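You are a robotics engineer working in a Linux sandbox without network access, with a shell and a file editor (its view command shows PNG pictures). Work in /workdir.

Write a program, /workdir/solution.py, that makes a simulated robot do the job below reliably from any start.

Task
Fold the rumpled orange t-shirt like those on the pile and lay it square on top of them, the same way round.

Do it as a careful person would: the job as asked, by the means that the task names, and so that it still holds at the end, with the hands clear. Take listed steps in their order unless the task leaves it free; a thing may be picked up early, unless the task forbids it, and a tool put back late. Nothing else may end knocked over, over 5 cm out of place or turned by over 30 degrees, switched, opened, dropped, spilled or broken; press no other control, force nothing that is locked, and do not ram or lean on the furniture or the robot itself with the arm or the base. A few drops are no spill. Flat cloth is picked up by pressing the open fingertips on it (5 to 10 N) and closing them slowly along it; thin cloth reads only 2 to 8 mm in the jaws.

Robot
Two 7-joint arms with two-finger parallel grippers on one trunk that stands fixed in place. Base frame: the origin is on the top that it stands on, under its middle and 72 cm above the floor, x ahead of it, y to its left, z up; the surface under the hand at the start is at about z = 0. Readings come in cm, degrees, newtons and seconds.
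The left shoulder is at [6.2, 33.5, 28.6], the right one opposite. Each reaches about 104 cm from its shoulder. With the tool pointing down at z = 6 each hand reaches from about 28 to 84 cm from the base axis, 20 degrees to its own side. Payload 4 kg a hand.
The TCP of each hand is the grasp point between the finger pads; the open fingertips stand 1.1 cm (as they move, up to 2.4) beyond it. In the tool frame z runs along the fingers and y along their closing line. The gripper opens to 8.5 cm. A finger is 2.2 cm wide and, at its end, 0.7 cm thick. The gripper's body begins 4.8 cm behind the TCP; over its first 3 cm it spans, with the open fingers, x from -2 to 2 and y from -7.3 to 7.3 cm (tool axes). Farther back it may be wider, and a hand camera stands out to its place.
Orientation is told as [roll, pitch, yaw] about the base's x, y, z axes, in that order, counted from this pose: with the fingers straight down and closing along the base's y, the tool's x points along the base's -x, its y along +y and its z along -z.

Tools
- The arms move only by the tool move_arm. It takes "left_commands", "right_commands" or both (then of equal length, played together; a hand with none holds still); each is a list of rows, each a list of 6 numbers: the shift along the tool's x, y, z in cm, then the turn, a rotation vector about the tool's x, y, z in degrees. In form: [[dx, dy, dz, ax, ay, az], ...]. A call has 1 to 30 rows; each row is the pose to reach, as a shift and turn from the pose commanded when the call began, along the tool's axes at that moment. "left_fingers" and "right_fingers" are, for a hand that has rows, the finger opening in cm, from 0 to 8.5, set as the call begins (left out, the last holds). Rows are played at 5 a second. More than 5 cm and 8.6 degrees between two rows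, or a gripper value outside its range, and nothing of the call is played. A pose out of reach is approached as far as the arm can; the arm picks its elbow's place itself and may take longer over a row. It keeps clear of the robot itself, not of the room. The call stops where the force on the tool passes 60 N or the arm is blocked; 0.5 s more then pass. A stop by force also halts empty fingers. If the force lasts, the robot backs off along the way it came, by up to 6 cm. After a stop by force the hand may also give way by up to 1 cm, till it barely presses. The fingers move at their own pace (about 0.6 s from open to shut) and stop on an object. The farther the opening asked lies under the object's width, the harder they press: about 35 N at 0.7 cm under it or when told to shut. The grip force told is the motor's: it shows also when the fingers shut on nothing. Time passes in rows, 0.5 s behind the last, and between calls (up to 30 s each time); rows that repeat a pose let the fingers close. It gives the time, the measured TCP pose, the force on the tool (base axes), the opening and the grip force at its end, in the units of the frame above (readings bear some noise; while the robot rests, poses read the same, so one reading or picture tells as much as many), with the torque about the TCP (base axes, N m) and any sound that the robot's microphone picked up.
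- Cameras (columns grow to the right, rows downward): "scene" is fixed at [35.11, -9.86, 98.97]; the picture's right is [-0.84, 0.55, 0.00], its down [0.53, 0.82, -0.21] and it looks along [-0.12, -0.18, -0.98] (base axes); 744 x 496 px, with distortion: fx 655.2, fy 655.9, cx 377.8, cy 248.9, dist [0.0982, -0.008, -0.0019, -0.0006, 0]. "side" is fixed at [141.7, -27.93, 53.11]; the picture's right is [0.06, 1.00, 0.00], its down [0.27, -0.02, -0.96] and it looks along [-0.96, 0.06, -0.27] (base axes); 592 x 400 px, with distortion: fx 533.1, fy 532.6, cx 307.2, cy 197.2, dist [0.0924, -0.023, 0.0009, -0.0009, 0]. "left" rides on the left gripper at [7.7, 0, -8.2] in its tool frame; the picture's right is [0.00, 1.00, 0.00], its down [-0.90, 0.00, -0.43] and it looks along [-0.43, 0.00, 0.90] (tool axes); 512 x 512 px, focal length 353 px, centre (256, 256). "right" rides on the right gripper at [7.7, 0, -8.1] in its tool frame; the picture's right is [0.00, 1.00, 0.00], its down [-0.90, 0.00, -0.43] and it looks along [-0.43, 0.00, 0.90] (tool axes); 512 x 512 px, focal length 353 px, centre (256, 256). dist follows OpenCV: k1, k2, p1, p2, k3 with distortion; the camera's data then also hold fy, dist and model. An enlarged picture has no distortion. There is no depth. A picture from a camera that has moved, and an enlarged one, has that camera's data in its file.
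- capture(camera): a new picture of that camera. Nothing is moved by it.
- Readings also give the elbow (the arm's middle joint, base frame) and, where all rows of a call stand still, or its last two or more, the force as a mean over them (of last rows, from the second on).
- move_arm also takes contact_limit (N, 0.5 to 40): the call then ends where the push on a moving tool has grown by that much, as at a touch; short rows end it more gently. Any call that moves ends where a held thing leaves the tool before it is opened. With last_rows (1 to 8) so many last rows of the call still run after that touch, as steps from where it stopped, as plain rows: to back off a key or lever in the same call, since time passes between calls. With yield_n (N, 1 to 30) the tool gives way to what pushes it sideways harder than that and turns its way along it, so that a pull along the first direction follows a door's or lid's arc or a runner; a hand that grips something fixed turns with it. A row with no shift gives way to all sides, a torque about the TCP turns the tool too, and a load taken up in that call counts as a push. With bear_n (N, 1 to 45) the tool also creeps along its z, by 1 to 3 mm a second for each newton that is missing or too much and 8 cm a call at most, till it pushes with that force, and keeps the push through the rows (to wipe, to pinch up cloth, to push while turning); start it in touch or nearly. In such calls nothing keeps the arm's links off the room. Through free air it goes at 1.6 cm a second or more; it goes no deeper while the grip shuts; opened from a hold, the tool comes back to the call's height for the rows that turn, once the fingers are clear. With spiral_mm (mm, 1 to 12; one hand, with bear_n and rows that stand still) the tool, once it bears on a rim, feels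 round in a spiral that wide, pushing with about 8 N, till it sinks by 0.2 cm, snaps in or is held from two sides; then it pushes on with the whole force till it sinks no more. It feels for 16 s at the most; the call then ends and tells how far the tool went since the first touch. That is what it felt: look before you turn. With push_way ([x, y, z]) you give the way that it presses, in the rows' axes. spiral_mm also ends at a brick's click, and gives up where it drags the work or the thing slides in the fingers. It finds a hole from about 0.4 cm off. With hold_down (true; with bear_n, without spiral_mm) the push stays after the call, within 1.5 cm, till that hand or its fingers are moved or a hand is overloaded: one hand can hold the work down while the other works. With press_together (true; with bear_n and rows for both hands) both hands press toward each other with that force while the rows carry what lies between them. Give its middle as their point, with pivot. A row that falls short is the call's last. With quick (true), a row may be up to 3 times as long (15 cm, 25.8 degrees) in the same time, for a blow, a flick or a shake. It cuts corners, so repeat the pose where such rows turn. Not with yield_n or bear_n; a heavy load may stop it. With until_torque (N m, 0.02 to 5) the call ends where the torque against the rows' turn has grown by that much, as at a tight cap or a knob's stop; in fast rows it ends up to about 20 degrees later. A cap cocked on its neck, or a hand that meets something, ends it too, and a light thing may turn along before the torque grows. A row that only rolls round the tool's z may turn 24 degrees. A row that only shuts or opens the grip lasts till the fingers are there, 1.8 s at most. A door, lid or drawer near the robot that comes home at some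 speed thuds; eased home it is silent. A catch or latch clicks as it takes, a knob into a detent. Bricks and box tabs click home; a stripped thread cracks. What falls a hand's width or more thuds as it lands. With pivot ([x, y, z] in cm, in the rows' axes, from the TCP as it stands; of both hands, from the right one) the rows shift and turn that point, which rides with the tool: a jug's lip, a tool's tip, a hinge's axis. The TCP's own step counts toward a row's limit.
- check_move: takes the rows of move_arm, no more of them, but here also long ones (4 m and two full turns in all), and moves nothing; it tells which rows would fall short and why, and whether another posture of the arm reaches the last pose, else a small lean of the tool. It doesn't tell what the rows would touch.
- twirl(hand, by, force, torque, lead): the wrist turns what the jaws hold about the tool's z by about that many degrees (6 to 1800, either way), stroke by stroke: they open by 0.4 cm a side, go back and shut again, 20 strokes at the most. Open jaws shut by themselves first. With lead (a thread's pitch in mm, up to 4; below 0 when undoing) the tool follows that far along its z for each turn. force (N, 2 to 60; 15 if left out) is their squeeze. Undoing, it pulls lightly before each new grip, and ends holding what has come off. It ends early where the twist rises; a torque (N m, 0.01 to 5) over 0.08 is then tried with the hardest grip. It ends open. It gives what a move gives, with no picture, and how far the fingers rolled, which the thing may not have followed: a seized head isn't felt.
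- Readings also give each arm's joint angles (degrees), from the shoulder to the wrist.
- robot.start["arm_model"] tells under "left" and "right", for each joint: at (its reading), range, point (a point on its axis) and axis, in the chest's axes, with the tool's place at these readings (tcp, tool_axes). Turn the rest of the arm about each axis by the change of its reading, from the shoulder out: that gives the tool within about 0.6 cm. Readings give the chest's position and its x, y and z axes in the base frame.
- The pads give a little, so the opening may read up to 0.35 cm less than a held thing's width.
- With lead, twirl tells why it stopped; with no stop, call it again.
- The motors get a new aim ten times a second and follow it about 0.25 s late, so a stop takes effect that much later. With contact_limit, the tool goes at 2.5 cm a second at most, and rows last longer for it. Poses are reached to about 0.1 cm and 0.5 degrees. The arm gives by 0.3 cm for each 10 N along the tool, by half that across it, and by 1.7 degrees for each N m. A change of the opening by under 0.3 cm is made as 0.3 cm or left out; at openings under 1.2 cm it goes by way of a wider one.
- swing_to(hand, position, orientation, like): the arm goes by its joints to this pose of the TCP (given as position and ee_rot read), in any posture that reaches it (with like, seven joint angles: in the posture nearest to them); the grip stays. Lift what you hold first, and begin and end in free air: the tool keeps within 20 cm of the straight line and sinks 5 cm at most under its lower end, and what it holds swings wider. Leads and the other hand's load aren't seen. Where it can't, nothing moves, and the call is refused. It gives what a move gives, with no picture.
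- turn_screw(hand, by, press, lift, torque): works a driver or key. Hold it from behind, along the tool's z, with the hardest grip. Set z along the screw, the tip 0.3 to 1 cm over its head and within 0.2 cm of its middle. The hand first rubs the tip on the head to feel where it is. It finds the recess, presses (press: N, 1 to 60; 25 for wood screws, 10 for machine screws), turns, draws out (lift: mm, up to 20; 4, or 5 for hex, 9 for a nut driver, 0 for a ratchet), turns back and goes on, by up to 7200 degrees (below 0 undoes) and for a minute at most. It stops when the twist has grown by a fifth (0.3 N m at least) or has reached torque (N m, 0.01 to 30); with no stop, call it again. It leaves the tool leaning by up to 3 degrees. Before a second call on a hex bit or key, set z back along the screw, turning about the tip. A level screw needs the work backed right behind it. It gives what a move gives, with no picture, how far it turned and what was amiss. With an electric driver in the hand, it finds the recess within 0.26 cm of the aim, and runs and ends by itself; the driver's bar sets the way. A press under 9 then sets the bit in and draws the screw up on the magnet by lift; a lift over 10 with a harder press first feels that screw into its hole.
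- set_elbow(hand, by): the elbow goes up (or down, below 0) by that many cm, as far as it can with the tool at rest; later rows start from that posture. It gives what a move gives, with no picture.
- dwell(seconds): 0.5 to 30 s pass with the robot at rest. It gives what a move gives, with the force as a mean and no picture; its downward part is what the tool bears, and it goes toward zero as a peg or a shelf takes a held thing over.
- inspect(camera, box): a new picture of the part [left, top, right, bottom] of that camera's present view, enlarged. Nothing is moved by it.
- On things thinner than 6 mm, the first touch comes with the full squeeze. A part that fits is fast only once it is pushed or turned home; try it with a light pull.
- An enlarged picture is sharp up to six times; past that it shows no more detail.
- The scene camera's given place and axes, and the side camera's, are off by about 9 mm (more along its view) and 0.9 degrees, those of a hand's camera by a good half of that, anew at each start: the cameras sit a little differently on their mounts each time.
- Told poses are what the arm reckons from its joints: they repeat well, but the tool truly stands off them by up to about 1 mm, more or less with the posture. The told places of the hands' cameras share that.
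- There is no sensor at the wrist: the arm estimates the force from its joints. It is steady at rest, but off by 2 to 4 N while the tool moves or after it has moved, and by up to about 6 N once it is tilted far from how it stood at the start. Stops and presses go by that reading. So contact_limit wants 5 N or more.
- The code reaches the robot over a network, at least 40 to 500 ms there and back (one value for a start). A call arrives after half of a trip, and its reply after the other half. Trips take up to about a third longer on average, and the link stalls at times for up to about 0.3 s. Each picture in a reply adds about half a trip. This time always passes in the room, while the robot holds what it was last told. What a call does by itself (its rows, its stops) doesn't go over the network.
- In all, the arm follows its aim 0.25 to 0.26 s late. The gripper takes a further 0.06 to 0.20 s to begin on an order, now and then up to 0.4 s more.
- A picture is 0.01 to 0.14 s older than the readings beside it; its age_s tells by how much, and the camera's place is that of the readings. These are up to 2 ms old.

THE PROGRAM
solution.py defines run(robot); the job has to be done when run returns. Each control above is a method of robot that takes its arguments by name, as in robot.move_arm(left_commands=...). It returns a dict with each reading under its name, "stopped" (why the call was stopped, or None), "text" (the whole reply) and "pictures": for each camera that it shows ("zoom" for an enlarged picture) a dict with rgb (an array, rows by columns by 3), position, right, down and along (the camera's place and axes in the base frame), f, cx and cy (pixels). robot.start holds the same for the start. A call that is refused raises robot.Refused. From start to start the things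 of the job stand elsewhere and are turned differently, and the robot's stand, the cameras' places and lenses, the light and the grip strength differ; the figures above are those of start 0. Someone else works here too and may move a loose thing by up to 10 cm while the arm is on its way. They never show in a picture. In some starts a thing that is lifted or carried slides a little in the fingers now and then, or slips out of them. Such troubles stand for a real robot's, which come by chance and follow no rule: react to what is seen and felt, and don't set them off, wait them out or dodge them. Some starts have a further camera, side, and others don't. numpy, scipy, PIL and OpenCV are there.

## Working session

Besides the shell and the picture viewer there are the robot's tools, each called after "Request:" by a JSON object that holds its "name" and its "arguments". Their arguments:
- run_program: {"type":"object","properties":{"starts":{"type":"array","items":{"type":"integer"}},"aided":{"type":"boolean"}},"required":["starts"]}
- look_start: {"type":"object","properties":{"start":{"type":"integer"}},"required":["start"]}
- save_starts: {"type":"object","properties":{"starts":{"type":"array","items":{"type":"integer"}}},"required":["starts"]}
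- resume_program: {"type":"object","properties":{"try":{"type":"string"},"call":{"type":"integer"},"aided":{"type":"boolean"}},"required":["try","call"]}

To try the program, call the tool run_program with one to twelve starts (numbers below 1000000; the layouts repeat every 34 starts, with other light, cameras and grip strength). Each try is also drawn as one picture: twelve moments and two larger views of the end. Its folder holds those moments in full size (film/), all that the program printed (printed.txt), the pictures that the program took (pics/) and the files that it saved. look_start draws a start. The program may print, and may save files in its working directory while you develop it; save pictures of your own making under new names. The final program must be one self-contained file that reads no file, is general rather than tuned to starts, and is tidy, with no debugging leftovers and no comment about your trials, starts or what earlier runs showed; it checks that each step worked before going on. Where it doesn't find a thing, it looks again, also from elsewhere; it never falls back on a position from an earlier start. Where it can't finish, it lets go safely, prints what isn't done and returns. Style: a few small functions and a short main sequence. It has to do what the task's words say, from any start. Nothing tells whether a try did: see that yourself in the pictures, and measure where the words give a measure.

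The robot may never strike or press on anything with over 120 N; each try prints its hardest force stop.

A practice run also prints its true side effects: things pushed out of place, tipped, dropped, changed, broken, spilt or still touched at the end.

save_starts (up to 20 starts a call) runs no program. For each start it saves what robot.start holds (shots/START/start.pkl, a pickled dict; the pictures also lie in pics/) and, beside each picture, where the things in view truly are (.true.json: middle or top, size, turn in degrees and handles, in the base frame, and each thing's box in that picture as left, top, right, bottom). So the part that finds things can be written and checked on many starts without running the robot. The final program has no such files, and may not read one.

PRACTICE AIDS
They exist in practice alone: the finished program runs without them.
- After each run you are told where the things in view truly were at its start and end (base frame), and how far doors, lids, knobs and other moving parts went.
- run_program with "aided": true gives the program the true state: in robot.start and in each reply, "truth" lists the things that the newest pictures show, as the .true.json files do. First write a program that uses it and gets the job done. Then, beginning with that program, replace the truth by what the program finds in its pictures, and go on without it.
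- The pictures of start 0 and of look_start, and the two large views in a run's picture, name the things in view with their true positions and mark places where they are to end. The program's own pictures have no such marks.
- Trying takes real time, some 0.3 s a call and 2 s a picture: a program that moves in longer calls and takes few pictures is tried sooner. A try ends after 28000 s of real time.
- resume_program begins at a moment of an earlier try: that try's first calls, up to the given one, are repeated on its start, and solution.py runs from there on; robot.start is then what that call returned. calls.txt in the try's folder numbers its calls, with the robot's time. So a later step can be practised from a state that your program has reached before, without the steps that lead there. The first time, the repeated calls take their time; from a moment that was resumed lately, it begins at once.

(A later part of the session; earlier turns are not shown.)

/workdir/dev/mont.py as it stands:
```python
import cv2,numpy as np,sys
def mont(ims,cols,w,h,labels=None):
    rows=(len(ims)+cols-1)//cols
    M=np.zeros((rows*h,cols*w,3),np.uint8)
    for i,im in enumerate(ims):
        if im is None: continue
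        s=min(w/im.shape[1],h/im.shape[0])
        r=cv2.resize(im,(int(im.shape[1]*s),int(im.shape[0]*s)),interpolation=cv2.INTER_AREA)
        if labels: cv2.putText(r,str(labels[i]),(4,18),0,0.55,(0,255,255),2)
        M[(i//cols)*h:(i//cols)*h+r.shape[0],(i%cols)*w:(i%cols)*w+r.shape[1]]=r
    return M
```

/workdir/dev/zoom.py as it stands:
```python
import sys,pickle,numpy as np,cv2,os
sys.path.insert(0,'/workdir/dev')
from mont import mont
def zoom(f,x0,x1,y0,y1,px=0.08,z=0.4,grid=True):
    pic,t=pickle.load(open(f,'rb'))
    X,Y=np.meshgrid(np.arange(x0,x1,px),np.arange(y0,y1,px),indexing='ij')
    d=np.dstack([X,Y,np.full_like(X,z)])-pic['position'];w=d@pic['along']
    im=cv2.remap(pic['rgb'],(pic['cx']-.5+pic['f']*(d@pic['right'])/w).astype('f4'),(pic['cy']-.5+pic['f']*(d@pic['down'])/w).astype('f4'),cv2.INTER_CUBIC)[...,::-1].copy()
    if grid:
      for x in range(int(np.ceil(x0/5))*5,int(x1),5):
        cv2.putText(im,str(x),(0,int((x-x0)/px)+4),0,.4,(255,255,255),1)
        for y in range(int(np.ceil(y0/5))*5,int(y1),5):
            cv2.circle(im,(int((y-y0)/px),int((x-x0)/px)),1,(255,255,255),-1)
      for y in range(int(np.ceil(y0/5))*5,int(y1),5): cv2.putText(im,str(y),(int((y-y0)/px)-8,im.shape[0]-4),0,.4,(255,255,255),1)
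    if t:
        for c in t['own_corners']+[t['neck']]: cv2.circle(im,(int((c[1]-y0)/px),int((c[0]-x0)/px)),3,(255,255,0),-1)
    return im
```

```bash
cd /workdir && cat final.py
```

```text
"""Fold the rumpled orange t-shirt like those on the pile and lay it on top of them.

The robot looks, tells from the picture how far the job has got, and takes the next step:
spread the shirt, turn it print up, tuck each side under, then halve it onto the pile.
Lengths are in cm and angles in degrees, in the base frame.
"""
import cv2
import numpy as np
from numpy.linalg import norm
from scipy.optimize import least_squares
from scipy.spatial.transform import Rotation

SIDE = {"left": 1, "right": -1}
OTHER = {"left": "right", "right": "left"}
SHOULDER = {hand: np.array([6.0, 33.0 * side, 28.6]) for hand, side in SIDE.items()}
PARKED = {"left": [30, 62, 42, 230], "right": [30, -64, 42, 128]}
FINGERS_DOWN = np.diag([-1.0, 1.0, -1.0])
UPPER_ARM, FOREARM, WRIST_TO_TCP = 31.4, 42.1, 31.0
CAMERA_TILT = 25.5
LAYER = 0.17            # what one layer of cloth reads in the jaws
BODY_WIDTH = 32.0
FLARE = 2.2             # the tucked sides spread by about this much while the shirt hangs
PINCH_MARGIN = 2.5      # from the edge of the cloth to the middle of a pinch
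CELL, PLAN_CORNER, PLAN_SHAPE = 0.2, np.array([-5.0, -70.0]), (400, 650)
MAX_STEPS = 20
WAIST_MARGIN = 2.6


class Trouble(Exception):
    """A step did not work; the job goes on from what the next picture shows."""


# ---------------------------------------------------------------- geometry

def heading(vector):
    return np.degrees(np.arctan2(vector[1], vector[0]))


def direction(angle):
    return np.array([np.cos(np.radians(angle)), np.sin(np.radians(angle))])


def wrap(angle, period=360):
    return (angle + period / 2) % period - period / 2


class Frame:
    """Axes on the table: u along the given heading, v a quarter turn clockwise from it."""

    def __init__(self, origin, angle):
        self.origin, self.angle = np.array(origin[:2], float), angle
        self.axes = np.array([direction(angle), direction(angle - 90)])

    def at(self, u, v):
        return self.origin + np.array([u, v]) @ self.axes

    def local(self, points):
        return (points - self.origin) @ self.axes.T


# A hand's pose is [x, y, z, yaw, lean_x, lean_y]; the lean says where the fingers point off plumb.

def leaning(lean):
    return Rotation.from_rotvec([lean[1], -lean[0], 0], degrees=True).as_matrix()


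def tool_axes(pose):
    return leaning(pose[4:]) @ Rotation.from_euler("z", pose[3], degrees=True).as_matrix() @ FINGERS_DOWN


def natural_yaw(hand, place):
    """The yaw at which the wrist is in the middle of its range."""
    return 180 + heading(place[:2] - SHOULDER[hand][:2])


def reachable(hand, pose, lean_way=None):
    """The pose with the least further lean that the arm's joints allow."""
    pose = np.r_[pose, 0, 0][:6].astype(float)
    outward = -direction(natural_yaw(hand, pose))
    extra = np.arange(-70, 70, 0.25)
    leans = pose[4:] + extra[:, None] * (outward if lean_way is None else lean_way)
    tilt = np.radians(norm(leans, axis=1)) + 1e-9
    fingers = np.c_[leans * (np.sin(tilt) / np.degrees(tilt))[:, None], -np.cos(tilt)]
    wrist = pose[:3] - WRIST_TO_TCP * fingers - SHOULDER[hand]
    radius, reach = norm(wrist[:, :2], axis=1), norm(wrist, axis=1)
    cosine = (reach ** 2 + UPPER_ARM ** 2 - FOREARM ** 2) / (2 * reach * UPPER_ARM)
    slope = np.arctan2(wrist[:, 2], radius) - np.arccos(np.clip(cosine, -1, 1))
    forearm = np.c_[wrist[:, :2] * (np.cos(slope) / radius)[:, None], np.sin(slope)]
    bend = np.degrees(np.arccos(np.clip((forearm * fingers).sum(1), -1, 1)))
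    excess = np.maximum(0, [reach - 70, 26.5 - reach, bend - 108, 12 - wrist[:, :2] @ outward]).sum(0)
    pose[4:] = leans[np.argmin(30 * excess + np.abs(extra))]
    return pose


def raised(pose, by):
    return pose + [0, 0, by, 0, 0, 0]


# ---------------------------------------------------------------- pictures

def to_cm(cells):
    return np.asarray(cells, float)[..., ::-1] * CELL + PLAN_CORNER


def to_cells(points):
    return (np.asarray(points, float) - PLAN_CORNER)[..., ::-1] / CELL


def filled(outline):
    mask = np.zeros(PLAN_SHAPE, np.uint8)
    return cv2.fillPoly(mask, [np.round(to_cells(outline)).astype(np.int32)], 1)


def hull(points):
    return cv2.convexHull(points.astype(np.float32))[:, 0]


def points_of(mask):
    return to_cm(np.argwhere(mask)[:, ::-1])


def disc(radius):
    size = 2 * round(radius / CELL) + 1
    return cv2.getStructuringElement(cv2.MORPH_ELLIPSE, (size, size))


def project(picture, points):
    ray = points - picture["position"]
    depth = np.maximum(ray @ picture["along"], 1e-3)
    return np.stack([picture["cx"] + picture["f"] * (ray @ picture["right"]) / depth,
                     picture["cy"] + picture["f"] * (ray @ picture["down"]) / depth], -1)


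class Plan:
    """A picture redrawn as a true-to-scale plan of the level z."""

    def __init__(self, picture, z=0.4):
        self.camera, self.z = np.array(picture["position"]), z
        ground = to_cm(np.dstack(np.indices(PLAN_SHAPE)[::-1]))
        pixels = project(picture, np.dstack([ground, np.full(PLAN_SHAPE, z)])) - 0.5
        rgb = cv2.remap(picture["rgb"], pixels.astype(np.float32), None, cv2.INTER_LINEAR)
        self.rgb = cv2.GaussianBlur(rgb, (0, 0), 0.8).astype(float)
        red, green, blue = np.moveaxis(self.rgb, 2, 0)
        sunlit = (red > 200) & (red > 1.17 * green) & (green - blue < red - green)
        self.cloth = (sunlit | (red > 1.5 * green + 3) & (red > 1.8 * blue)).astype(np.uint8)

    def outlines(self, without=None):
        """Outlines of the orange things, largest first, leaving out the given pile."""
        mask = self.cloth.copy()
        if without:
            corners = np.array([[*xy, z] for xy in without.corners(1.5) for z in (0, without.top)])
            rays = corners - self.camera
            seen = self.camera[:2] + rays[:, :2] * (self.z - self.camera[2]) / rays[:, 2:]
            mask[filled(hull(seen)) > 0] = 0
        mask = cv2.morphologyEx(cv2.morphologyEx(mask, cv2.MORPH_CLOSE, disc(0.4)), cv2.MORPH_OPEN, disc(0.4))
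        found = cv2.findContours(mask, cv2.RETR_EXTERNAL, cv2.CHAIN_APPROX_NONE)[0]
        found = sorted(found, key=cv2.contourArea, reverse=True)
        return [to_cm(contour[:, 0]) for contour in found if cv2.contourArea(contour) * CELL ** 2 > 30]

    def print_in(self, outline):
        """Points of the white print inside an outline; None where it does not show."""
        inside = cv2.erode(filled(outline), disc(0.6)) > 0
        red, green, blue = np.moveaxis(self.rgb, 2, 0)
        white = points_of(inside & (red < 1.4 * green) & (blue > 1.7 * np.median(blue[inside])))
        if len(white) * CELL ** 2 < 20:
            return None
        return white[norm(white - np.median(white, axis=0), axis=1) < 11]


def extent(values):
    low, high = np.percentile(values, [1, 99], axis=0)
    return (low + high) / 2, high - low


class Pile(Frame):
    """The pile: origin in its middle, u toward the collar."""

    def __init__(self, origin, angle, size, top):
        super().__init__(origin, angle)
        self.size, self.top = size, top

    def corners(self, margin):
        u, v = self.size / 2 + margin
        return [self.at(u, v), self.at(u, -v), self.at(-u, -v), self.at(-u, v)]


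def pile_in(picture, top):
    """The pile is the orange thing that is oblong and has the print on it."""
    plan = Plan(picture, top - 1)
    for outline in map(hull, plan.outlines()):
        middle, sides, angle = cv2.minAreaRect(outline)
        printed = plan.print_in(outline)
        oblong = cv2.contourArea(outline) > 0.9 * np.prod(sides) and 18 < min(sides) and max(sides) < 28
        if oblong and printed is not None:
            angle += 90 * round((heading(middle - printed.mean(0)) - angle) / 90)
            return Pile(middle, angle % 360, np.ptp(Frame(middle, angle).local(outline), axis=0), top)
    return None


def table_edge(picture, y):
    """The x at which the colour of the table top ends."""
    column = int(to_cells([0, y])[0])
    strip = Plan(picture, 0).rgb[:, column - 40:column + 40]
    green = np.median(strip[..., 1] / (strip[..., 0] + strip[..., 2] + 1), axis=1)
    rows = np.arange(int(to_cells([38, 0])[1]), PLAN_SHAPE[0] - 8)
    drop = np.minimum(green[rows - 4], green[rows - 7]) - np.maximum(green[rows + 4], green[rows + 7])
    drop[green[rows + 7] < 0.4] = 0
    return to_cm([0, rows[drop >= 0.8 * drop.max()].mean()])[0]


def pinch_spot(outline, tip):
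    """A place just inside the cloth's tip, and the heading from the tip to it."""
    near = points_of(filled(outline))
    inward = heading(near[norm(near - tip, axis=1) < 5].mean(0) - tip)
    return tip + PINCH_MARGIN * direction(inward), inward


class Spread(Frame):
    """A shirt lying with its collar to the left: origin at its near hem corner, u along its side."""

    def __init__(self, plan, outline):
        super().__init__(outline[np.argmin(outline.sum(1))], 90)
        self.flat, self.chest, self.body = False, None, points_of(filled(outline))
        for _ in range(2):
            u, v = self.local(outline).T
            side, hem = (u > 3) & (u < 24) & (abs(v) < 7), (v > 3) & (v < 16) & (abs(u) < 5)
            if min(side.sum(), hem.sum()) < 20:
                return
            slope, offset = np.polyfit(u[side], v[side], 1)
            super().__init__(self.at(np.median(u[hem]), offset), self.angle - np.degrees(np.arctan(slope)))
        self.width = np.median([np.ptp(self.chord(self.at(at, 0), self.angle - 90)) for at in range(8, 36, 2)])
        self.length = np.median([np.ptp(self.chord(self.at(0, at), self.angle)) for at in range(4, 16)])
        self.waver = max(np.std(v[side]), np.std(u[hem]))
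        self.flat = self.waver < 0.7 and 43 < self.length < 50 and self.width > 16
        printed = plan.print_in(outline)
        if printed is not None:
            self.chest = chest_frame(printed, self.angle)
            self.print_at, self.print_size = self.local(self.chest.origin), extent(self.chest.local(printed))[1]
            self.flat &= abs(self.chest.angle - self.angle) < 9 and 28.5 < self.print_at[0] < 34

    def chord(self, point, angle):
        """How far the cloth reaches back and forth from the point along the heading."""
        u, v = Frame(point, angle).local(self.body).T
        return (u[abs(v) < 0.6].min(), u[abs(v) < 0.6].max()) if (abs(v) < 0.6).any() else (0, 0)

    def line_spots(self, by_hem, by_shoulder):
        """The pinches at both ends of the line through two points."""
        line = Frame(by_hem, heading(by_shoulder - by_hem))
        hem, shoulder = self.chord(line.origin, line.angle)
        return {"left": (line.at(shoulder - PINCH_MARGIN, 0), line.angle),
                "right": (line.at(hem + PINCH_MARGIN, 0), line.angle)}


def chest_frame(printed, angle):
    """Axes in the middle of the print, u toward the collar, squared to the line of text below it."""
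    chest = Frame(extent(printed)[0], angle)
    for _ in range(3):
        u, v = chest.local(printed).T
        text = u < np.percentile(u, 1) + 3
        angle += np.degrees(np.arctan(np.polyfit(v[text], u[text], 1)[0]))
        chest = Frame(chest.origin, angle)
        chest = Frame(chest.at(*extent(chest.local(printed))[0]), angle)
    return chest


# ---------------------------------------------------------------- arms

class Arms:
    """Both arms, moved by poses in the base frame."""

    def __init__(self, robot):
        self.robot, self.pose, self.holding = robot, {}, set()
        self.lens_shift = {hand: np.zeros(2) for hand in SIDE}
        self.read(robot.start)

    def read(self, reply):
        self.reply = reply
        for hand in SIDE:
            axes = Rotation.from_euler("xyz", reply[hand + "_ee_rot"], degrees=True).as_matrix() @ FINGERS_DOWN
            lean = direction(heading(axes[:, 2])) * np.degrees(np.arccos(np.clip(-axes[2, 2], -1, 1)))
            place = np.array(reply[hand + "_position"])
            yaw, natural = heading((leaning(lean).T @ axes @ FINGERS_DOWN)[:, 0]), natural_yaw(hand, place)
            self.pose[hand] = np.r_[place, natural + wrap(yaw - natural), lean]

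    def layers(self, hand):
        return self.reply[hand + "_width"] / LAYER

    def span(self):
        return norm(self.pose["left"][:3] - self.pose["right"][:3])

    def rows_along(self, paths):
        """Poses in steps that move_arm accepts, as an array [row, hand, pose]."""
        stops = np.array([[self.pose[hand]] + [np.r_[pose, 0, 0][:6] for pose in path]
                          for hand, path in paths.items()]).swapaxes(0, 1)
        rows = [stops[0]]
        for begin, end in zip(stops, stops[1:]):
            for count in range(int(norm((end - begin)[:, :3], axis=1).max() / 4.5) + 1, 90):
                leg = [[reachable(hand, pose) for hand, pose in zip(paths, poses)]
                       for poses in np.linspace(begin, end, count + 1)[1:]]
                steps = np.diff([rows[-1]] + leg, axis=0)
                if norm(steps[..., :3], axis=2).max() <= 4.7 and norm(steps[..., 3:], axis=2).max() <= 8:
                    break
            rows += leg
        return np.array(rows[1:])

    def move(self, paths, opening=None, rest=0, **options):
        """Take each hand through its list of poses, then rest there for some rows."""
        rows = self.rows_along(paths)
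        rows = np.concatenate([rows] + [rows[-1:]] * rest)
        while len(rows):
            turned = np.cumsum(norm(np.diff(rows[:30, :, 3:], axis=0), axis=2).max(1))
            part, rows = np.split(rows, [1 + np.searchsorted(turned, 160)])
            for hand, poses in zip(paths, part.swapaxes(0, 1)):
                axes = tool_axes(self.pose[hand])
                options[hand + "_commands"] = [
                    np.r_[(pose - self.pose[hand])[:3] @ axes,
                          Rotation.from_matrix(axes.T @ tool_axes(pose)).as_rotvec(degrees=True)].tolist()
                    for pose in poses]
                if opening is not None:
                    options[hand + "_fingers"] = opening
            try:
                self.read(self.robot.move_arm(**options))
            except self.robot.Refused as refusal:
                raise Trouble(f"a move was refused: {refusal}")
            missed = max(norm((self.pose[hand] - pose)[:3]) for hand, pose in zip(paths, part[-1]))
            self.check(missed > 3 and "bear_n" not in options)

    def check(self, fell_short=False):
        empty = {hand for hand in self.holding if self.layers(hand) < 0.6}
        self.holding -= empty
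        if empty:
            raise Trouble("no cloth in the " + " and ".join(sorted(empty)) + " hand")
        if self.reply["stopped"] or fell_short:
            raise Trouble(f"a move ended early: {self.reply['stopped'] or 'out of reach'}")

    def home(self):
        """Bring both empty hands to a posture with every joint well inside its range."""
        for hand in ("right", "left"):
            try:
                self.read(self.robot.swing_to(hand=hand, position=[45, 25 * SIDE[hand], 35],
< truncated lines 342-347 >
...the way."""
        if not self.holding and max(abs(self.reply[arm + "_joint angles"][2]) for arm in SIDE) > 80:
            self.move({"left": [[42, 25, 40, 180]], "right": [[42, -25, 40, 180]]})
            self.home()
        yaw = natural_yaw(hand, np.array(place)) if yaw is None else yaw
        ahead = -direction(yaw)
        paths = {hand: [np.r_[place - 3.4 * ahead, height - 10.7, yaw, CAMERA_TILT * ahead]]}
        if not self.holding:
            paths[OTHER[hand]] = [PARKED[OTHER[hand]]]
        self.move(paths, opening=8.5, rest=1)
        picture = dict(self.robot.capture(camera=hand)["pictures"][hand])
        picture["cx"], picture["cy"] = self.lens_shift[hand] + [picture["cx"], picture["cy"]]
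        return picture

    def pinch(self, spots, opening=3.0, level=0.0):
        """Pinch up a ridge at each spot, given as its place and the heading of the ridge."""
        poses = {}
        for hand, (place, ridge) in spots.items():
            yaw = natural_yaw(hand, place)
            yaw += wrap(ridge - yaw, 180)
            poses[hand] = raised(reachable(hand, [*place, level + 2, yaw], direction(yaw)), 1.6)
        apart = poses.get("left", self.pose["left"])[:2] - poses.get("right", self.pose["right"])[:2]
        if norm(apart) < 12.5 or apart[1] < -5:
            raise Trouble("the hands would be in each other's way")
        self.move({hand: [raised(pose, 12), pose] for hand, pose in poses.items()}, opening)
        self.move({hand: [self.pose[hand]] for hand in spots}, rest=8, bear_n=10)
        self.move({hand: [self.pose[hand]] for hand in spots}, 0, rest=2, bear_n=10)
        self.holding |= set(spots)
        self.move({hand: [raised(self.pose[hand], 1.2)] for hand in spots})

    def carry(self, way, **options):
        """Carry with both hands. Each stop gives the place midway between them, the height,
        the heading from right to left, their distance, and how much higher the left one is."""
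        was = heading(self.pose["left"] - self.pose["right"])
        paths = {hand: [] for hand in SIDE}
        for middle, z, angle, span, rise in way:
            turn, half = wrap(angle - was), direction(angle) * np.sqrt(span ** 2 - rise ** 2) / 2
            for hand, side in SIDE.items():
                yaw, lean = self.pose[hand][3], self.pose[hand][4:]
                paths[hand].append(np.r_[middle + side * half, z + rise * (side > 0), yaw + turn,
                                         norm(lean) * direction(heading(lean) + turn)])
        self.move(paths, **options)

    def lift_taut(self):
        """Lift what both hands hold and stretch it; gives their distance."""
        left, right = self.pose["left"], self.pose["right"]
        self.carry([((left + right)[:2] / 2, 24, heading(left - right), self.span() + 1.5, 0)])
        return self.span()

    def let_go(self, hands, opening=3.5):
        self.holding -= set(hands)
        self.move({hand: [self.pose[hand]] for hand in hands}, opening, rest=2)
        self.move({hand: [raised(self.pose[hand], 12)] for hand in hands})


# ---------------------------------------------------------------- finding things

class Bench:
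    """What has been measured of the work place: the pile and the table's front edge."""

    def __init__(self, arms):
        self.arms = arms
        for place in ([36, 10], [36, 35], [36, -15], [50, 20]):
            first = arms.look("left", place)
            self.pile = pile_in(first, top=4.0)
            if self.pile:
                break
        else:
            raise Trouble("no pile of folded shirts in view")
        self.edge = table_edge(first, self.pile.origin[1] - 25)
        self.calibrate()
        self.find_pile()

    def calibrate(self):
        """Sight the pile from three poses to get its height and the aiming error of the left camera."""
        middle, top = self.pile.origin, self.pile.top
        pictures = [self.arms.look("left", middle + [0, aside], yaw=yaw)
                    for aside, yaw in ((-18, 110), (0, 100), (0, 260))]
        column, row = to_cells(middle).astype(int)
        patches = [Plan(picture, top).rgb[row - 48:row + 48, column - 48:column + 48, 2] for picture in pictures]
        window = cv2.createHanningWindow((96, 96), cv2.CV_64F)
        shifts = [cv2.phaseCorrelate(patches[1].copy(), patch.copy(), window)[0] for patch in patches]
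        pixels = [project(picture, np.r_[middle + CELL * np.array(shift[::-1]), top])
                  for picture, shift in zip(pictures, shifts)]
        fit = least_squares(lambda x: np.ravel([project(picture, x[:3]) + x[3:] - pixel
                                                for picture, pixel in zip(pictures, pixels)]), [*middle, top, 0, 0])
        if norm(fit.fun) < 4:
            self.pile.top, self.arms.lens_shift["left"] = fit.x[2], fit.x[3:]

    def find_pile(self):
        """Measure the pile afresh from above; it may have been moved."""
        self.pile = pile_in(self.arms.look("left", self.pile.origin), self.pile.top) or self.pile

    @property
    def middle(self):
        """The middle of the free stretch beside the pile."""
        return np.array([min(35, self.edge - 15), self.pile.origin[1] - 38.5])

    def find_shirt(self):
        """The plan and the outline of the shirt, seen from about above it."""
        for offset in ([2, 4], [2, -18], [2, 26]):
            place = self.middle + offset
            for _ in range(2):
                plan = Plan(self.arms.look("left", place))
                outlines = plan.outlines(without=self.pile)
                if not outlines or norm(outlines[0].mean(0) - place) < 16:
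                    break
                place = np.clip(outlines[0].mean(0), [28, -35], [50, 40])
            if outlines:
                return plan, outlines[0]
        return None, None


# ---------------------------------------------------------------- spreading

def best_tip(outline):
    """The point that juts out most, which is likely a sleeve or a corner of the hem."""
    mask = filled(outline)
    core = cv2.morphologyEx(mask, cv2.MORPH_OPEN, disc(4))
    column, row = np.round(to_cells(outline)).astype(int).T
    jut = np.minimum(cv2.distanceTransform(1 - core, cv2.DIST_L2, 5)[row, column] * CELL, 20)
    middle = points_of(mask).mean(0)
    crowded = np.min([norm(outline - post, axis=1) for post in ([0, 0], [6, 33], [6, -33])], axis=0) < 13
    tip = outline[np.argmax(jut + 0.3 * norm(outline - middle, axis=1) - 100 * crowded)]
    return ("left" if tip[1] > middle[1] else "right"), tip


def trail(arms, bench, hand):
    """Let the shirt hang from one hand, then draw it out along the table."""
    side, (x, y) = SIDE[hand], bench.middle
    begin, yaw = np.clip(y - 23 * side, -32, 32), 180 - 90 * side
    arms.move({hand: [raised(arms.pose[hand], 20), [x, begin + 8 * side, 60, yaw], [x, begin, 60, yaw]]}, rest=4)
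    arms.move({hand: [[x, begin + along * side, z, yaw] for along, z in ((14, 55), (36, 41), (57, 22))]})


def pinch_far_end(arms, bench, hand):
    """With the hand that is free, take the end of the shirt that trails farthest from the other."""
    head = arms.pose[OTHER[hand]][:2]
    outlines = Plan(arms.look(hand, head + [0, 42 * SIDE[hand]], height=44)).outlines(without=bench.pile)
    end = outlines[0][np.argmax(norm(outlines[0] - head, axis=1))] if outlines else head
    if not 18 < norm(end - head) < 58:
        raise Trouble("the trailing end of the shirt is not in view")
    arms.pinch({hand: (pinch_spot(outlines[0], end)[0], heading(head - end))}, opening=4)


def lay_outward(arms, y, span, height, x_end):
    """Let the shirt hang from both hands near the robot and lay it down away from it."""
    way = [(28, height), (17, height - 8), (19, height - 16), (x_end - 5, 8), (x_end, 4)]
    arms.carry([(np.array([x, y]), z, 90, span, 0) for x, z in way])


def lay_flat(arms, bench):
    """Holding a hem corner and the shoulder above it, lay the shirt flat beside the pile."""
    lay_outward(arms, bench.middle[1] - 2, arms.lift_taut(), 46, max(52, bench.edge - 3))
    arms.let_go(SIDE)


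def hangs_by_hem_and_sleeve(line, outline, span):
    """Held by a hem corner on the right and the opposite sleeve, the shirt shows its other sleeve."""
    u, v = line.local(outline).T
    at_sleeve, at_collar = (-v[abs(u - span * part) < 1].min(initial=0) for part in (0.4, 0.8))
    return at_sleeve > 20 and 8 < at_collar < at_sleeve - 3.5


def spread(arms, bench, hand, outline, tip):
    """From any tip of the shirt to the shirt lying flat."""
    for _ in range(4):
        arms.move({OTHER[hand]: [PARKED[OTHER[hand]]]})
        arms.pinch({hand: pinch_spot(outline, tip)}, opening=4)
        trail(arms, bench, hand)
        pinch_far_end(arms, bench, OTHER[hand])
        span = arms.lift_taut()
        y = max(bench.middle[1] - 24, -42) + span / 2
        lay_outward(arms, y, span, 42, min(bench.edge, 53))
        line = Frame(arms.pose["right"], 90)
        arms.let_go(["left"], opening=5)
        outlines = Plan(arms.look("left", [33, y])).outlines(without=bench.pile)
        if not outlines:
            raise Trouble("the shirt is not in view")
        outline = outlines[0]
        u, v = line.local(outline).T
        if hangs_by_hem_and_sleeve(line, outline, span):
            cuff = np.argmin(v + 0.5 * u)
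            miss = abs(norm(outline - outline[cuff], axis=1) - 11) + 100 * (u < u[cuff] + 6) + 100 * (v > v[cuff] + 8)
            place = pinch_spot(outline, outline[np.argmin(miss)])[0]
            arms.pinch({"left": (place, heading(place - line.origin))}, opening=4.5)
            return lay_flat(arms, bench)
        arms.let_go(["right"], opening=5)
        corner = np.argmin(v + 0.15 * u)
        hand, tip = ("left" if u[corner] > span / 2 else "right"), outline[corner]
    raise Trouble("the shirt does not fall open")


def turn_over(arms, bench, shirt):
    arms.pinch(shirt.line_spots(shirt.at(0, PINCH_MARGIN), shirt.at(40, PINCH_MARGIN)), opening=4)
    lay_flat(arms, bench)


# ---------------------------------------------------------------- folding

def tuck_near_side(arms, bench, shirt, half):
    """Lift the shirt by its near fold line and draw it in over the table's edge, the flap beneath."""
    arms.pinch(shirt.line_spots(shirt.at(2, BODY_WIDTH / 2 - half), shirt.chest.at(10, -half)))
    span, y = arms.span(), bench.middle[1] - 2
    edge, x_end = bench.edge, min(bench.edge - 24, 29)
    way = [(34, 14, 1), (50, 41, 2), (edge + 5, 30, 2), (edge + 5, 9, 2), (edge - 2, 4.5, 2),
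           (x_end + 5, 4, 2), (x_end + 1, 3.2, 0.6)]
    arms.carry([(np.array([x, y]), z, 90, span + stretch, 0) for x, z, stretch in way])
    arms.let_go(SIDE, opening=3)


def tuck_far_side(arms, shirt, half):
    """Raise the far fold line until its flap hangs, and lay it back with the flap beneath."""
    near = -shirt.chord(shirt.chest.at(8, 0), shirt.chest.angle - 90)[0]
    arms.pinch(shirt.line_spots(shirt.at(2, 2 * half), shirt.chest.at(10, half - (near - half) / 2)))
    left, right = arms.pose["left"], arms.pose["right"]
    span, line = arms.span(), Frame((left + right) / 2, heading(left - right))
    way = [(-4, 7, 1, 2), (-15, 12, 1.5, 8), (-17, 10, 1.5, 9), (-6, 4.5, 1.5, 1), (0, 3.2, 0.6, 0)]
    arms.carry([(line.at(0, v), z, line.angle, span + stretch, rise) for v, z, stretch, rise in way])
    arms.let_go(SIDE, opening=3)


def halve_onto_pile(arms, bench, shirt):
    """Lift the strip by its waist and lay it on the pile, the collar half uppermost."""
    pile = bench.pile
    waist = min(shirt.length / 2 - 0.5, shirt.length - pile.size[0] - 0.7)
    arms.pinch({"left": (shirt.at(waist, shirt.width - WAIST_MARGIN), shirt.angle + 90),
                "right": (shirt.at(waist, WAIST_MARGIN), shirt.angle + 90)}, opening=7)
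    span, here = arms.span() + 0.3, shirt.at(waist, shirt.width / 2)
    begin, end = shirt.angle - 90, pile.angle - 90
    above, fold = pile.at(11, 0), 2.9 - pile.size[0] / 2
    swing = [(here + (above - here) * part + [4 * np.sin(np.pi * part), 0], 31, begin + wrap(end - begin) * part, span, 0)
             for part in np.linspace(0, 1, 4)]
    lay = [(pile.at(u, 0), pile.top + z, end, span, 0) for u, z in ((11, 22), (2, 17), (-6, 8), (fold, 4))]
    arms.carry(swing + lay)
    arms.let_go(SIDE, opening=3)


def lies_square(arms, bench):
    """Whether the top of the pile now shows the print in the middle, with nothing standing out."""
    pile = bench.pile
    plan = Plan(arms.look("left", pile.origin), pile.top + 2)
    outline = hull(min(plan.outlines(), key=lambda found: norm(found.mean(0) - pile.origin)))
    printed = plan.print_in(outline)
    overhang = np.abs(pile.local(outline)).max(0) - pile.size / 2
    return printed is not None and abs(extent(pile.local(printed))[0][1]) < 2 and overhang.max() < 2.5


# ---------------------------------------------------------------- the job

def next_step(arms, bench):
    """Look at the shirt and take the step that it is ready for. True once the job is done."""
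    plan, outline = bench.find_shirt()
    if outline is None:
        return True
    shirt, half = Spread(plan, outline), (bench.pile.size[1] - FLARE) / 2
    if not shirt.flat:
        hand, tip = best_tip(outline)
        spread(arms, bench, hand, outline, tip)
    elif shirt.chest is None:
        turn_over(arms, bench, shirt)
    elif shirt.print_at[1] > half + 2.5:
        tuck_near_side(arms, bench, shirt, half)
    elif shirt.width > 2 * half + 2.5:
        tuck_far_side(arms, shirt, half)
    else:
        bench.find_pile()
        halve_onto_pile(arms, bench, shirt)
        return lies_square(arms, bench)
    return False


def put_down(arms, bench):
    """After trouble: lay what is still held on the table and clear the hands."""
    try:
        if arms.holding:
            hand = max(arms.holding)
            arms.let_go([OTHER[hand]], opening=5)
            arms.move({OTHER[hand]: [PARKED[OTHER[hand]]]})
            trail(arms, bench, hand)
            arms.move({hand: [[*bench.middle + [6, 18 * SIDE[hand]], 9, arms.pose[hand][3]]]})
        arms.let_go(SIDE, opening=5)
    except Trouble:
        arms.holding.clear()
        arms.read(arms.robot.move_arm(left_commands=[[0, 0, -2, 0, 0, 0]] * 4, left_fingers=5,
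                                      right_commands=[[0, 0, -2, 0, 0, 0]] * 4, right_fingers=5))
        arms.home()


def run(robot):
    arms = Arms(robot)
    arms.home()
    try:
        bench = Bench(arms)
    except Trouble as trouble:
        print(f"Not done: {trouble}.")
        return
    for _ in range(MAX_STEPS):
        try:
            if next_step(arms, bench):
                print("The shirt lies folded on the pile.")
                return
        except Trouble as trouble:
            print(f"Trying again: {trouble}.")
            put_down(arms, bench)
    print("Not done: the shirt does not lie neatly folded on the pile.")
```

```bash
cd /workdir; cat dev/foot.py; cat dev/build.sh; ls dev runs
```

```text
# ======== dev only ========
import pickle, time, os, traceback
_LOG=open('log.txt','a',buffering=1)
np.set_printoptions(precision=1,suppress=True,linewidth=200)
def log(*a): print(*a,file=_LOG)
class _D: n=0; last=None; truth=None; calls=0; name=None; im=None; limit=380
class _Stop(BaseException): pass
class _Spy:
    def __init__(s,r): s._r=r; s.Refused=r.Refused; s.start=r.start if 'left_position' in r.start else r.dwell(seconds=.5)
    def __getattr__(s,k):
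        f=getattr(s._r,k)
        def g(**a):
            t0=time.time(); r=f(**a); _D.calls+=1
            if r.get('clock',0)>_D.limit: raise _Stop()
            if k=='capture':
                _D.truth=next((t for t in r.get('truth',[]) if t['name']=='orange t-shirt'),None)
                _D.pile=next((t for t in r.get('truth',[]) if t['name'].startswith('folded')),None)
            elif k in('move_arm','swing_to'):
                for h in SIDE:
                    if h+'_commands' in a or a.get('hand')==h:
                        log('   ',_D.calls,h[0],np.array(r[h+'_position']),'F',r[h+'_ft_force'],'w',r[h+'_width'],'n',len(a.get(h+'_commands',[])),'t%.0f'%r['clock'],'r%.0f'%(time.time()-t0),np.array(r[h+'_joint angles']).astype(int),(r['stopped'] or '')[:80])
            return r
        return g
_look=Arms.look
def look(s,hand,place,height=58,yaw=None):
    pic=_look(s,hand,place,height,yaw); _D.n+=1; _D.name='v%02d'%_D.n; t=_D.truth
    pickle.dump((pic,t),open(_D.name+'.pkl','wb'))
    ground=to_cm(np.dstack(np.indices(PLAN_SHAPE)[::-1])); px=project(pic,np.dstack([ground,np.full(PLAN_SHAPE,.4)]))-.5
    im=cv2.remap(pic['rgb'],px.astype('f4'),None,cv2.INTER_LINEAR)[...,::-1].copy()
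    if t:
        for k,c in enumerate(t['own_corners']+[t['neck']]):
            q=tuple(int(v) for v in to_cells(c[:2])); cv2.putText(im,'HHSSN'[k]+str(k),q,0,.45,(255,255,0),1); cv2.circle(im,q,2,(255,255,0),-1)
    log('LOOK',_D.name,'call',_D.calls,hand,np.array(place),height,t and (t['own_corners'],t['neck'],t['lies_open'],t['top_z']),_D.pile and (_D.pile['centre'],_D.pile['yaw']))
    _D.im=im; cv2.imwrite(_D.name+'.png',im); return pic
Arms.look=look
_pinch=Arms.pinch
def pinch(s,spots,*a,**k):
    for h,(p,r) in spots.items():
        if _D.im is not None:
            cv2.line(_D.im,*[tuple(int(v) for v in to_cells(p+e*direction(r+90))) for e in(-1.5,1.5)],(255,0,0) if h=='left' else (0,255,0),2)
    if _D.im is not None: cv2.imwrite(_D.name+'.png',_D.im)
    try: _pinch(s,spots,*a,**k)
    finally: log('PINCH',{h:(np.round(p,1).tolist(),round(float(r)),s.reply[h+'_width']) for h,(p,r) in spots.items()},'span %.1f'%s.span())
Arms.pinch=pinch
_sp=Spread.__init__
def _spi(s,*a):
    _sp(s,*a); log('SPREAD',s.chest and round(s.chest.angle,1),{k:np.round(np.array(v,float),1).tolist() for k,v in vars(s).items() if k not in('body','axes','chest') and v is not None})
Spread.__init__=_spi
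def _wrap(name):
    f=globals()[name]
    def g(*a,**k):
        log('STEP',name,'call',_D.calls)
        try: r=f(*a,**k)
        except Trouble as e: log('TROUBLE',name,e); raise
        if r is not None: log('RESULT',name,r)
        return r
    globals()[name]=g
for _n in 'spread hangs_by_hem_and_sleeve lay_flat turn_over tuck_near_side tuck_far_side halve_onto_pile lies_square put_down'.split():
    if _n in globals(): _wrap(_n)
_fp=Bench.find_pile
def _fpi(s):
    _fp(s); p=s.pile; log('PILE',p.origin,'%.1f'%p.angle,p.size,'top %.2f'%p.top,'edge %.1f'%s.edge,'lens',s.arms.lens_shift['left'])
Bench.find_pile=_fpi
_run=run
def run(robot):
    try: _run(_Spy(robot))
    except _Stop: print('dev stop')
    except Exception: log(traceback.format_exc()); print(traceback.format_exc()[-600:])
#!/bin/sh
# build.sh [extra python lines]
cd /workdir; cat final.py dev/foot.py > solution.py; [ -n "$1" ] && printf '%s\n' "$1" >> solution.py; python3 -m py_compile solution.py
dev:
__pycache__
build.sh
e.py
foot.py
full_010.py
hm.py
kin.py
lay.py
lib0.py
lib1.py
lib2.py
log.txt
m.py
mock.py
mont.py
r.py
sc0.png
sc1.png
sc2.png
side.png
t1.py
t2.py
v.png
v1.png
v2.png
v3.png
vs.py
z.py
zoom.py

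runs:
003_start0
004_start0
004_start102
004_start34
004_start68
005_start0
005_start1
005_start13
005_start20
005_start27
005_start3
005_start6
005_start9
006_start0
006_start1
006_start16
006_start20
006_start5
006_start9
007_start0
007_start1
007_start16
007_start20
007_start5
007_start9
008_start5
009_start5
010_start0
010_start1
010_start16
010_start20
010_start5
010_start9
011_start1
012_start1
013_start1
014_start0
014_start1
014_start16
014_start20
014_start5
014_start9
```

```bash
cd /workdir && sed -n 335,352p final.py; cat dev/t2.py dev/r.py dev/e.py dev/z.py; ls runs/014_start5 | head -50
```

```text
    def home(self):
        """Bring both empty hands to a posture with every joint well inside its range."""
        for hand in ("right", "left"):
            try:
                self.read(self.robot.swing_to(hand=hand, position=[45, 25 * SIDE[hand], 35],
                                              orientation=[0, 0, 180], like=[10, 13, 0, 88, 0, 80, -12]))
            except self.robot.Refused:
                continue

    def look(self, hand, place, height=58, yaw=None):
        """A picture from straight above the place; an idle other hand is parked out of the way."""
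        if not self.holding and max(abs(self.reply[arm + "_joint angles"][2]) for arm in SIDE) > 80:
            self.move({"left": [[42, 25, 40, 180]], "right": [[42, -25, 40, 180]]})
            self.home()
        yaw = natural_yaw(hand, np.array(place)) if yaw is None else yaw
        ahead = -direction(yaw)
        paths = {hand: [np.r_[place - 3.4 * ahead, height - 10.7, yaw, CAMERA_TILT * ahead]]}
import sys,glob,pickle,re; sys.path.insert(0,'/workdir')
from final import *
np.set_printoptions(precision=1,suppress=True,linewidth=200)
for d in sorted(glob.glob(f'runs/{sys.argv[1]}*')):
    p=None
    for l in open(d+'/log.txt'):
        if l.startswith('PILE'): q=[float(v) for v in re.findall(r'-?[\d.]+',l)[:6]]; p=Pile(q[:2],q[2],np.array(q[3:5]),q[5])
        if l.startswith('LOOK'): name=l.split()[1]
        if l.startswith('SPREAD'):
            pic,t=pickle.load(open(f'{d}/{name}.pkl','rb')); plan=Plan(pic); s=Spread(plan,plan.outlines(without=p)[0])
            if getattr(s,'length',0)>38: print(d[5:],name,int(s.flat),'a%.1f w%.1f l%.1f wav%.2f'%(s.angle,s.width,s.length,s.waver),s.chest and ('%.1f'%s.chest.angle,s.print_at,s.print_size,t and s.chest.local(np.array(t['neck'][:2]))))
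#!/usr/bin/env python3
# r.py NNN [first last] : rows = starts, cols = looks
import sys,glob,os,numpy as np,cv2
sys.path.insert(0,'/workdir/dev')
from mont import mont
ds=sorted(glob.glob(f'/workdir/runs/{sys.argv[1]}_start*'),key=lambda d:int(d.split('start')[-1]))
if len(sys.argv)>4: ds=[d for d in ds if d.split('start')[-1] in sys.argv[4:]]
a,b=(int(sys.argv[2]),int(sys.argv[3])) if len(sys.argv)>2 else (6,99)
rows=[[f for f in sorted(glob.glob(d+'/v*.png')) if a<=int(f[-6:-4])<=b] for d in ds]
n=min(7,max(map(len,rows))); w=min(420,1900//n); ims=[];names=[]
for d,r in zip(ds,rows):
    for k in range(-(-len(r)//n)*n):
        if k<len(r): ims.append(cv2.imread(r[k])[50:350,70:590]); names.append(d.split('start')[-1]+' '+os.path.basename(r[k])[1:3])
        else: ims.append(None); names.append('')
cv2.imwrite('/workdir/dev/v.png',mont(ims,n,w,int(w*300/520),names))
#!/usr/bin/env python3
# e.py run/vNN ... : zoom on packet with the true pile box (21.5 x 24.4)
import sys,re,pickle,numpy as np,cv2,glob
sys.path.insert(0,'/workdir/dev')
from zoom import *
ims=[];names=[]
fs=[]
for a in sys.argv[1:]:
    for d in sorted(glob.glob(f'/workdir/runs/{a}*'),key=lambda d:int(d.split('start')[-1])):
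        L=open(d+'/log.txt').read().split('\n'); p=None; want=False
        for l in L:
            if l.startswith('PILE'): p=[float(v) for v in re.findall(r'-?[\d.]+',l)[:3]]
            if l.startswith('STEP lies_square'): want=True
            if l.startswith('LOOK') and want: fs.append((f"{d}/{l.split()[1]}.pkl",p)); want=False
for f,p in fs:
    px=.07; im=zoom(f,p[0]-16,p[0]+16,p[1]-16,p[1]+16,px,5.5,False); a=np.radians(p[2]); R=np.array([[np.cos(a),np.sin(a)],[-np.sin(a),np.cos(a)]])
    for m,c in((0,(255,255,0)),(2.5,(255,0,0))):
        q=(np.array([[1,1],[1,-1],[-1,-1],[-1,1]])*[12.2+m,10.75+m]@R+16)/px; cv2.polylines(im,[q[:,::-1].astype('i4')],True,c,1)
    ims.append(im); names.append(f.split('/')[-2]+' '+f[-7:-4])
cv2.imwrite('/workdir/dev/v1.png',mont(ims,min(4,len(ims)),457,457,names))
#!/usr/bin/env python3
import sys; sys.path.insert(0,'/workdir/dev')
from zoom import *
# z.py out cols px x0 x1 y0 y1 z files
out=sys.argv[1];cols=int(sys.argv[2]);px,x0,x1,y0,y1,z=map(float,sys.argv[3:9]);fs=sys.argv[9:]
ims=[zoom(f,x0,x1,y0,y1,px,z) for f in fs]
cv2.imwrite(out,mont(ims,cols,ims[0].shape[1],ims[0].shape[0],[f.replace('runs/','').replace('start','s')[:-4] for f in fs]))
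calls.txt
film
film.png
log.txt
pics
printed.txt
solution.py
v01.pkl
v01.png
v02.pkl
v02.png
v03.pkl
v03.png
v04.pkl
v04.png
v05.pkl
v05.png
v06.pkl
v06.png
v07.pkl
v07.png
v08.pkl
v08.png
v09.pkl
v09.png
v10.pkl
v10.png
v11.pkl
v11.png
v12.pkl
v12.png
v13.pkl
v13.png
```

```bash
cd /workdir && python3 dev/r.py 014 5 20 5 20 && echo ok
```

```text
ok
```

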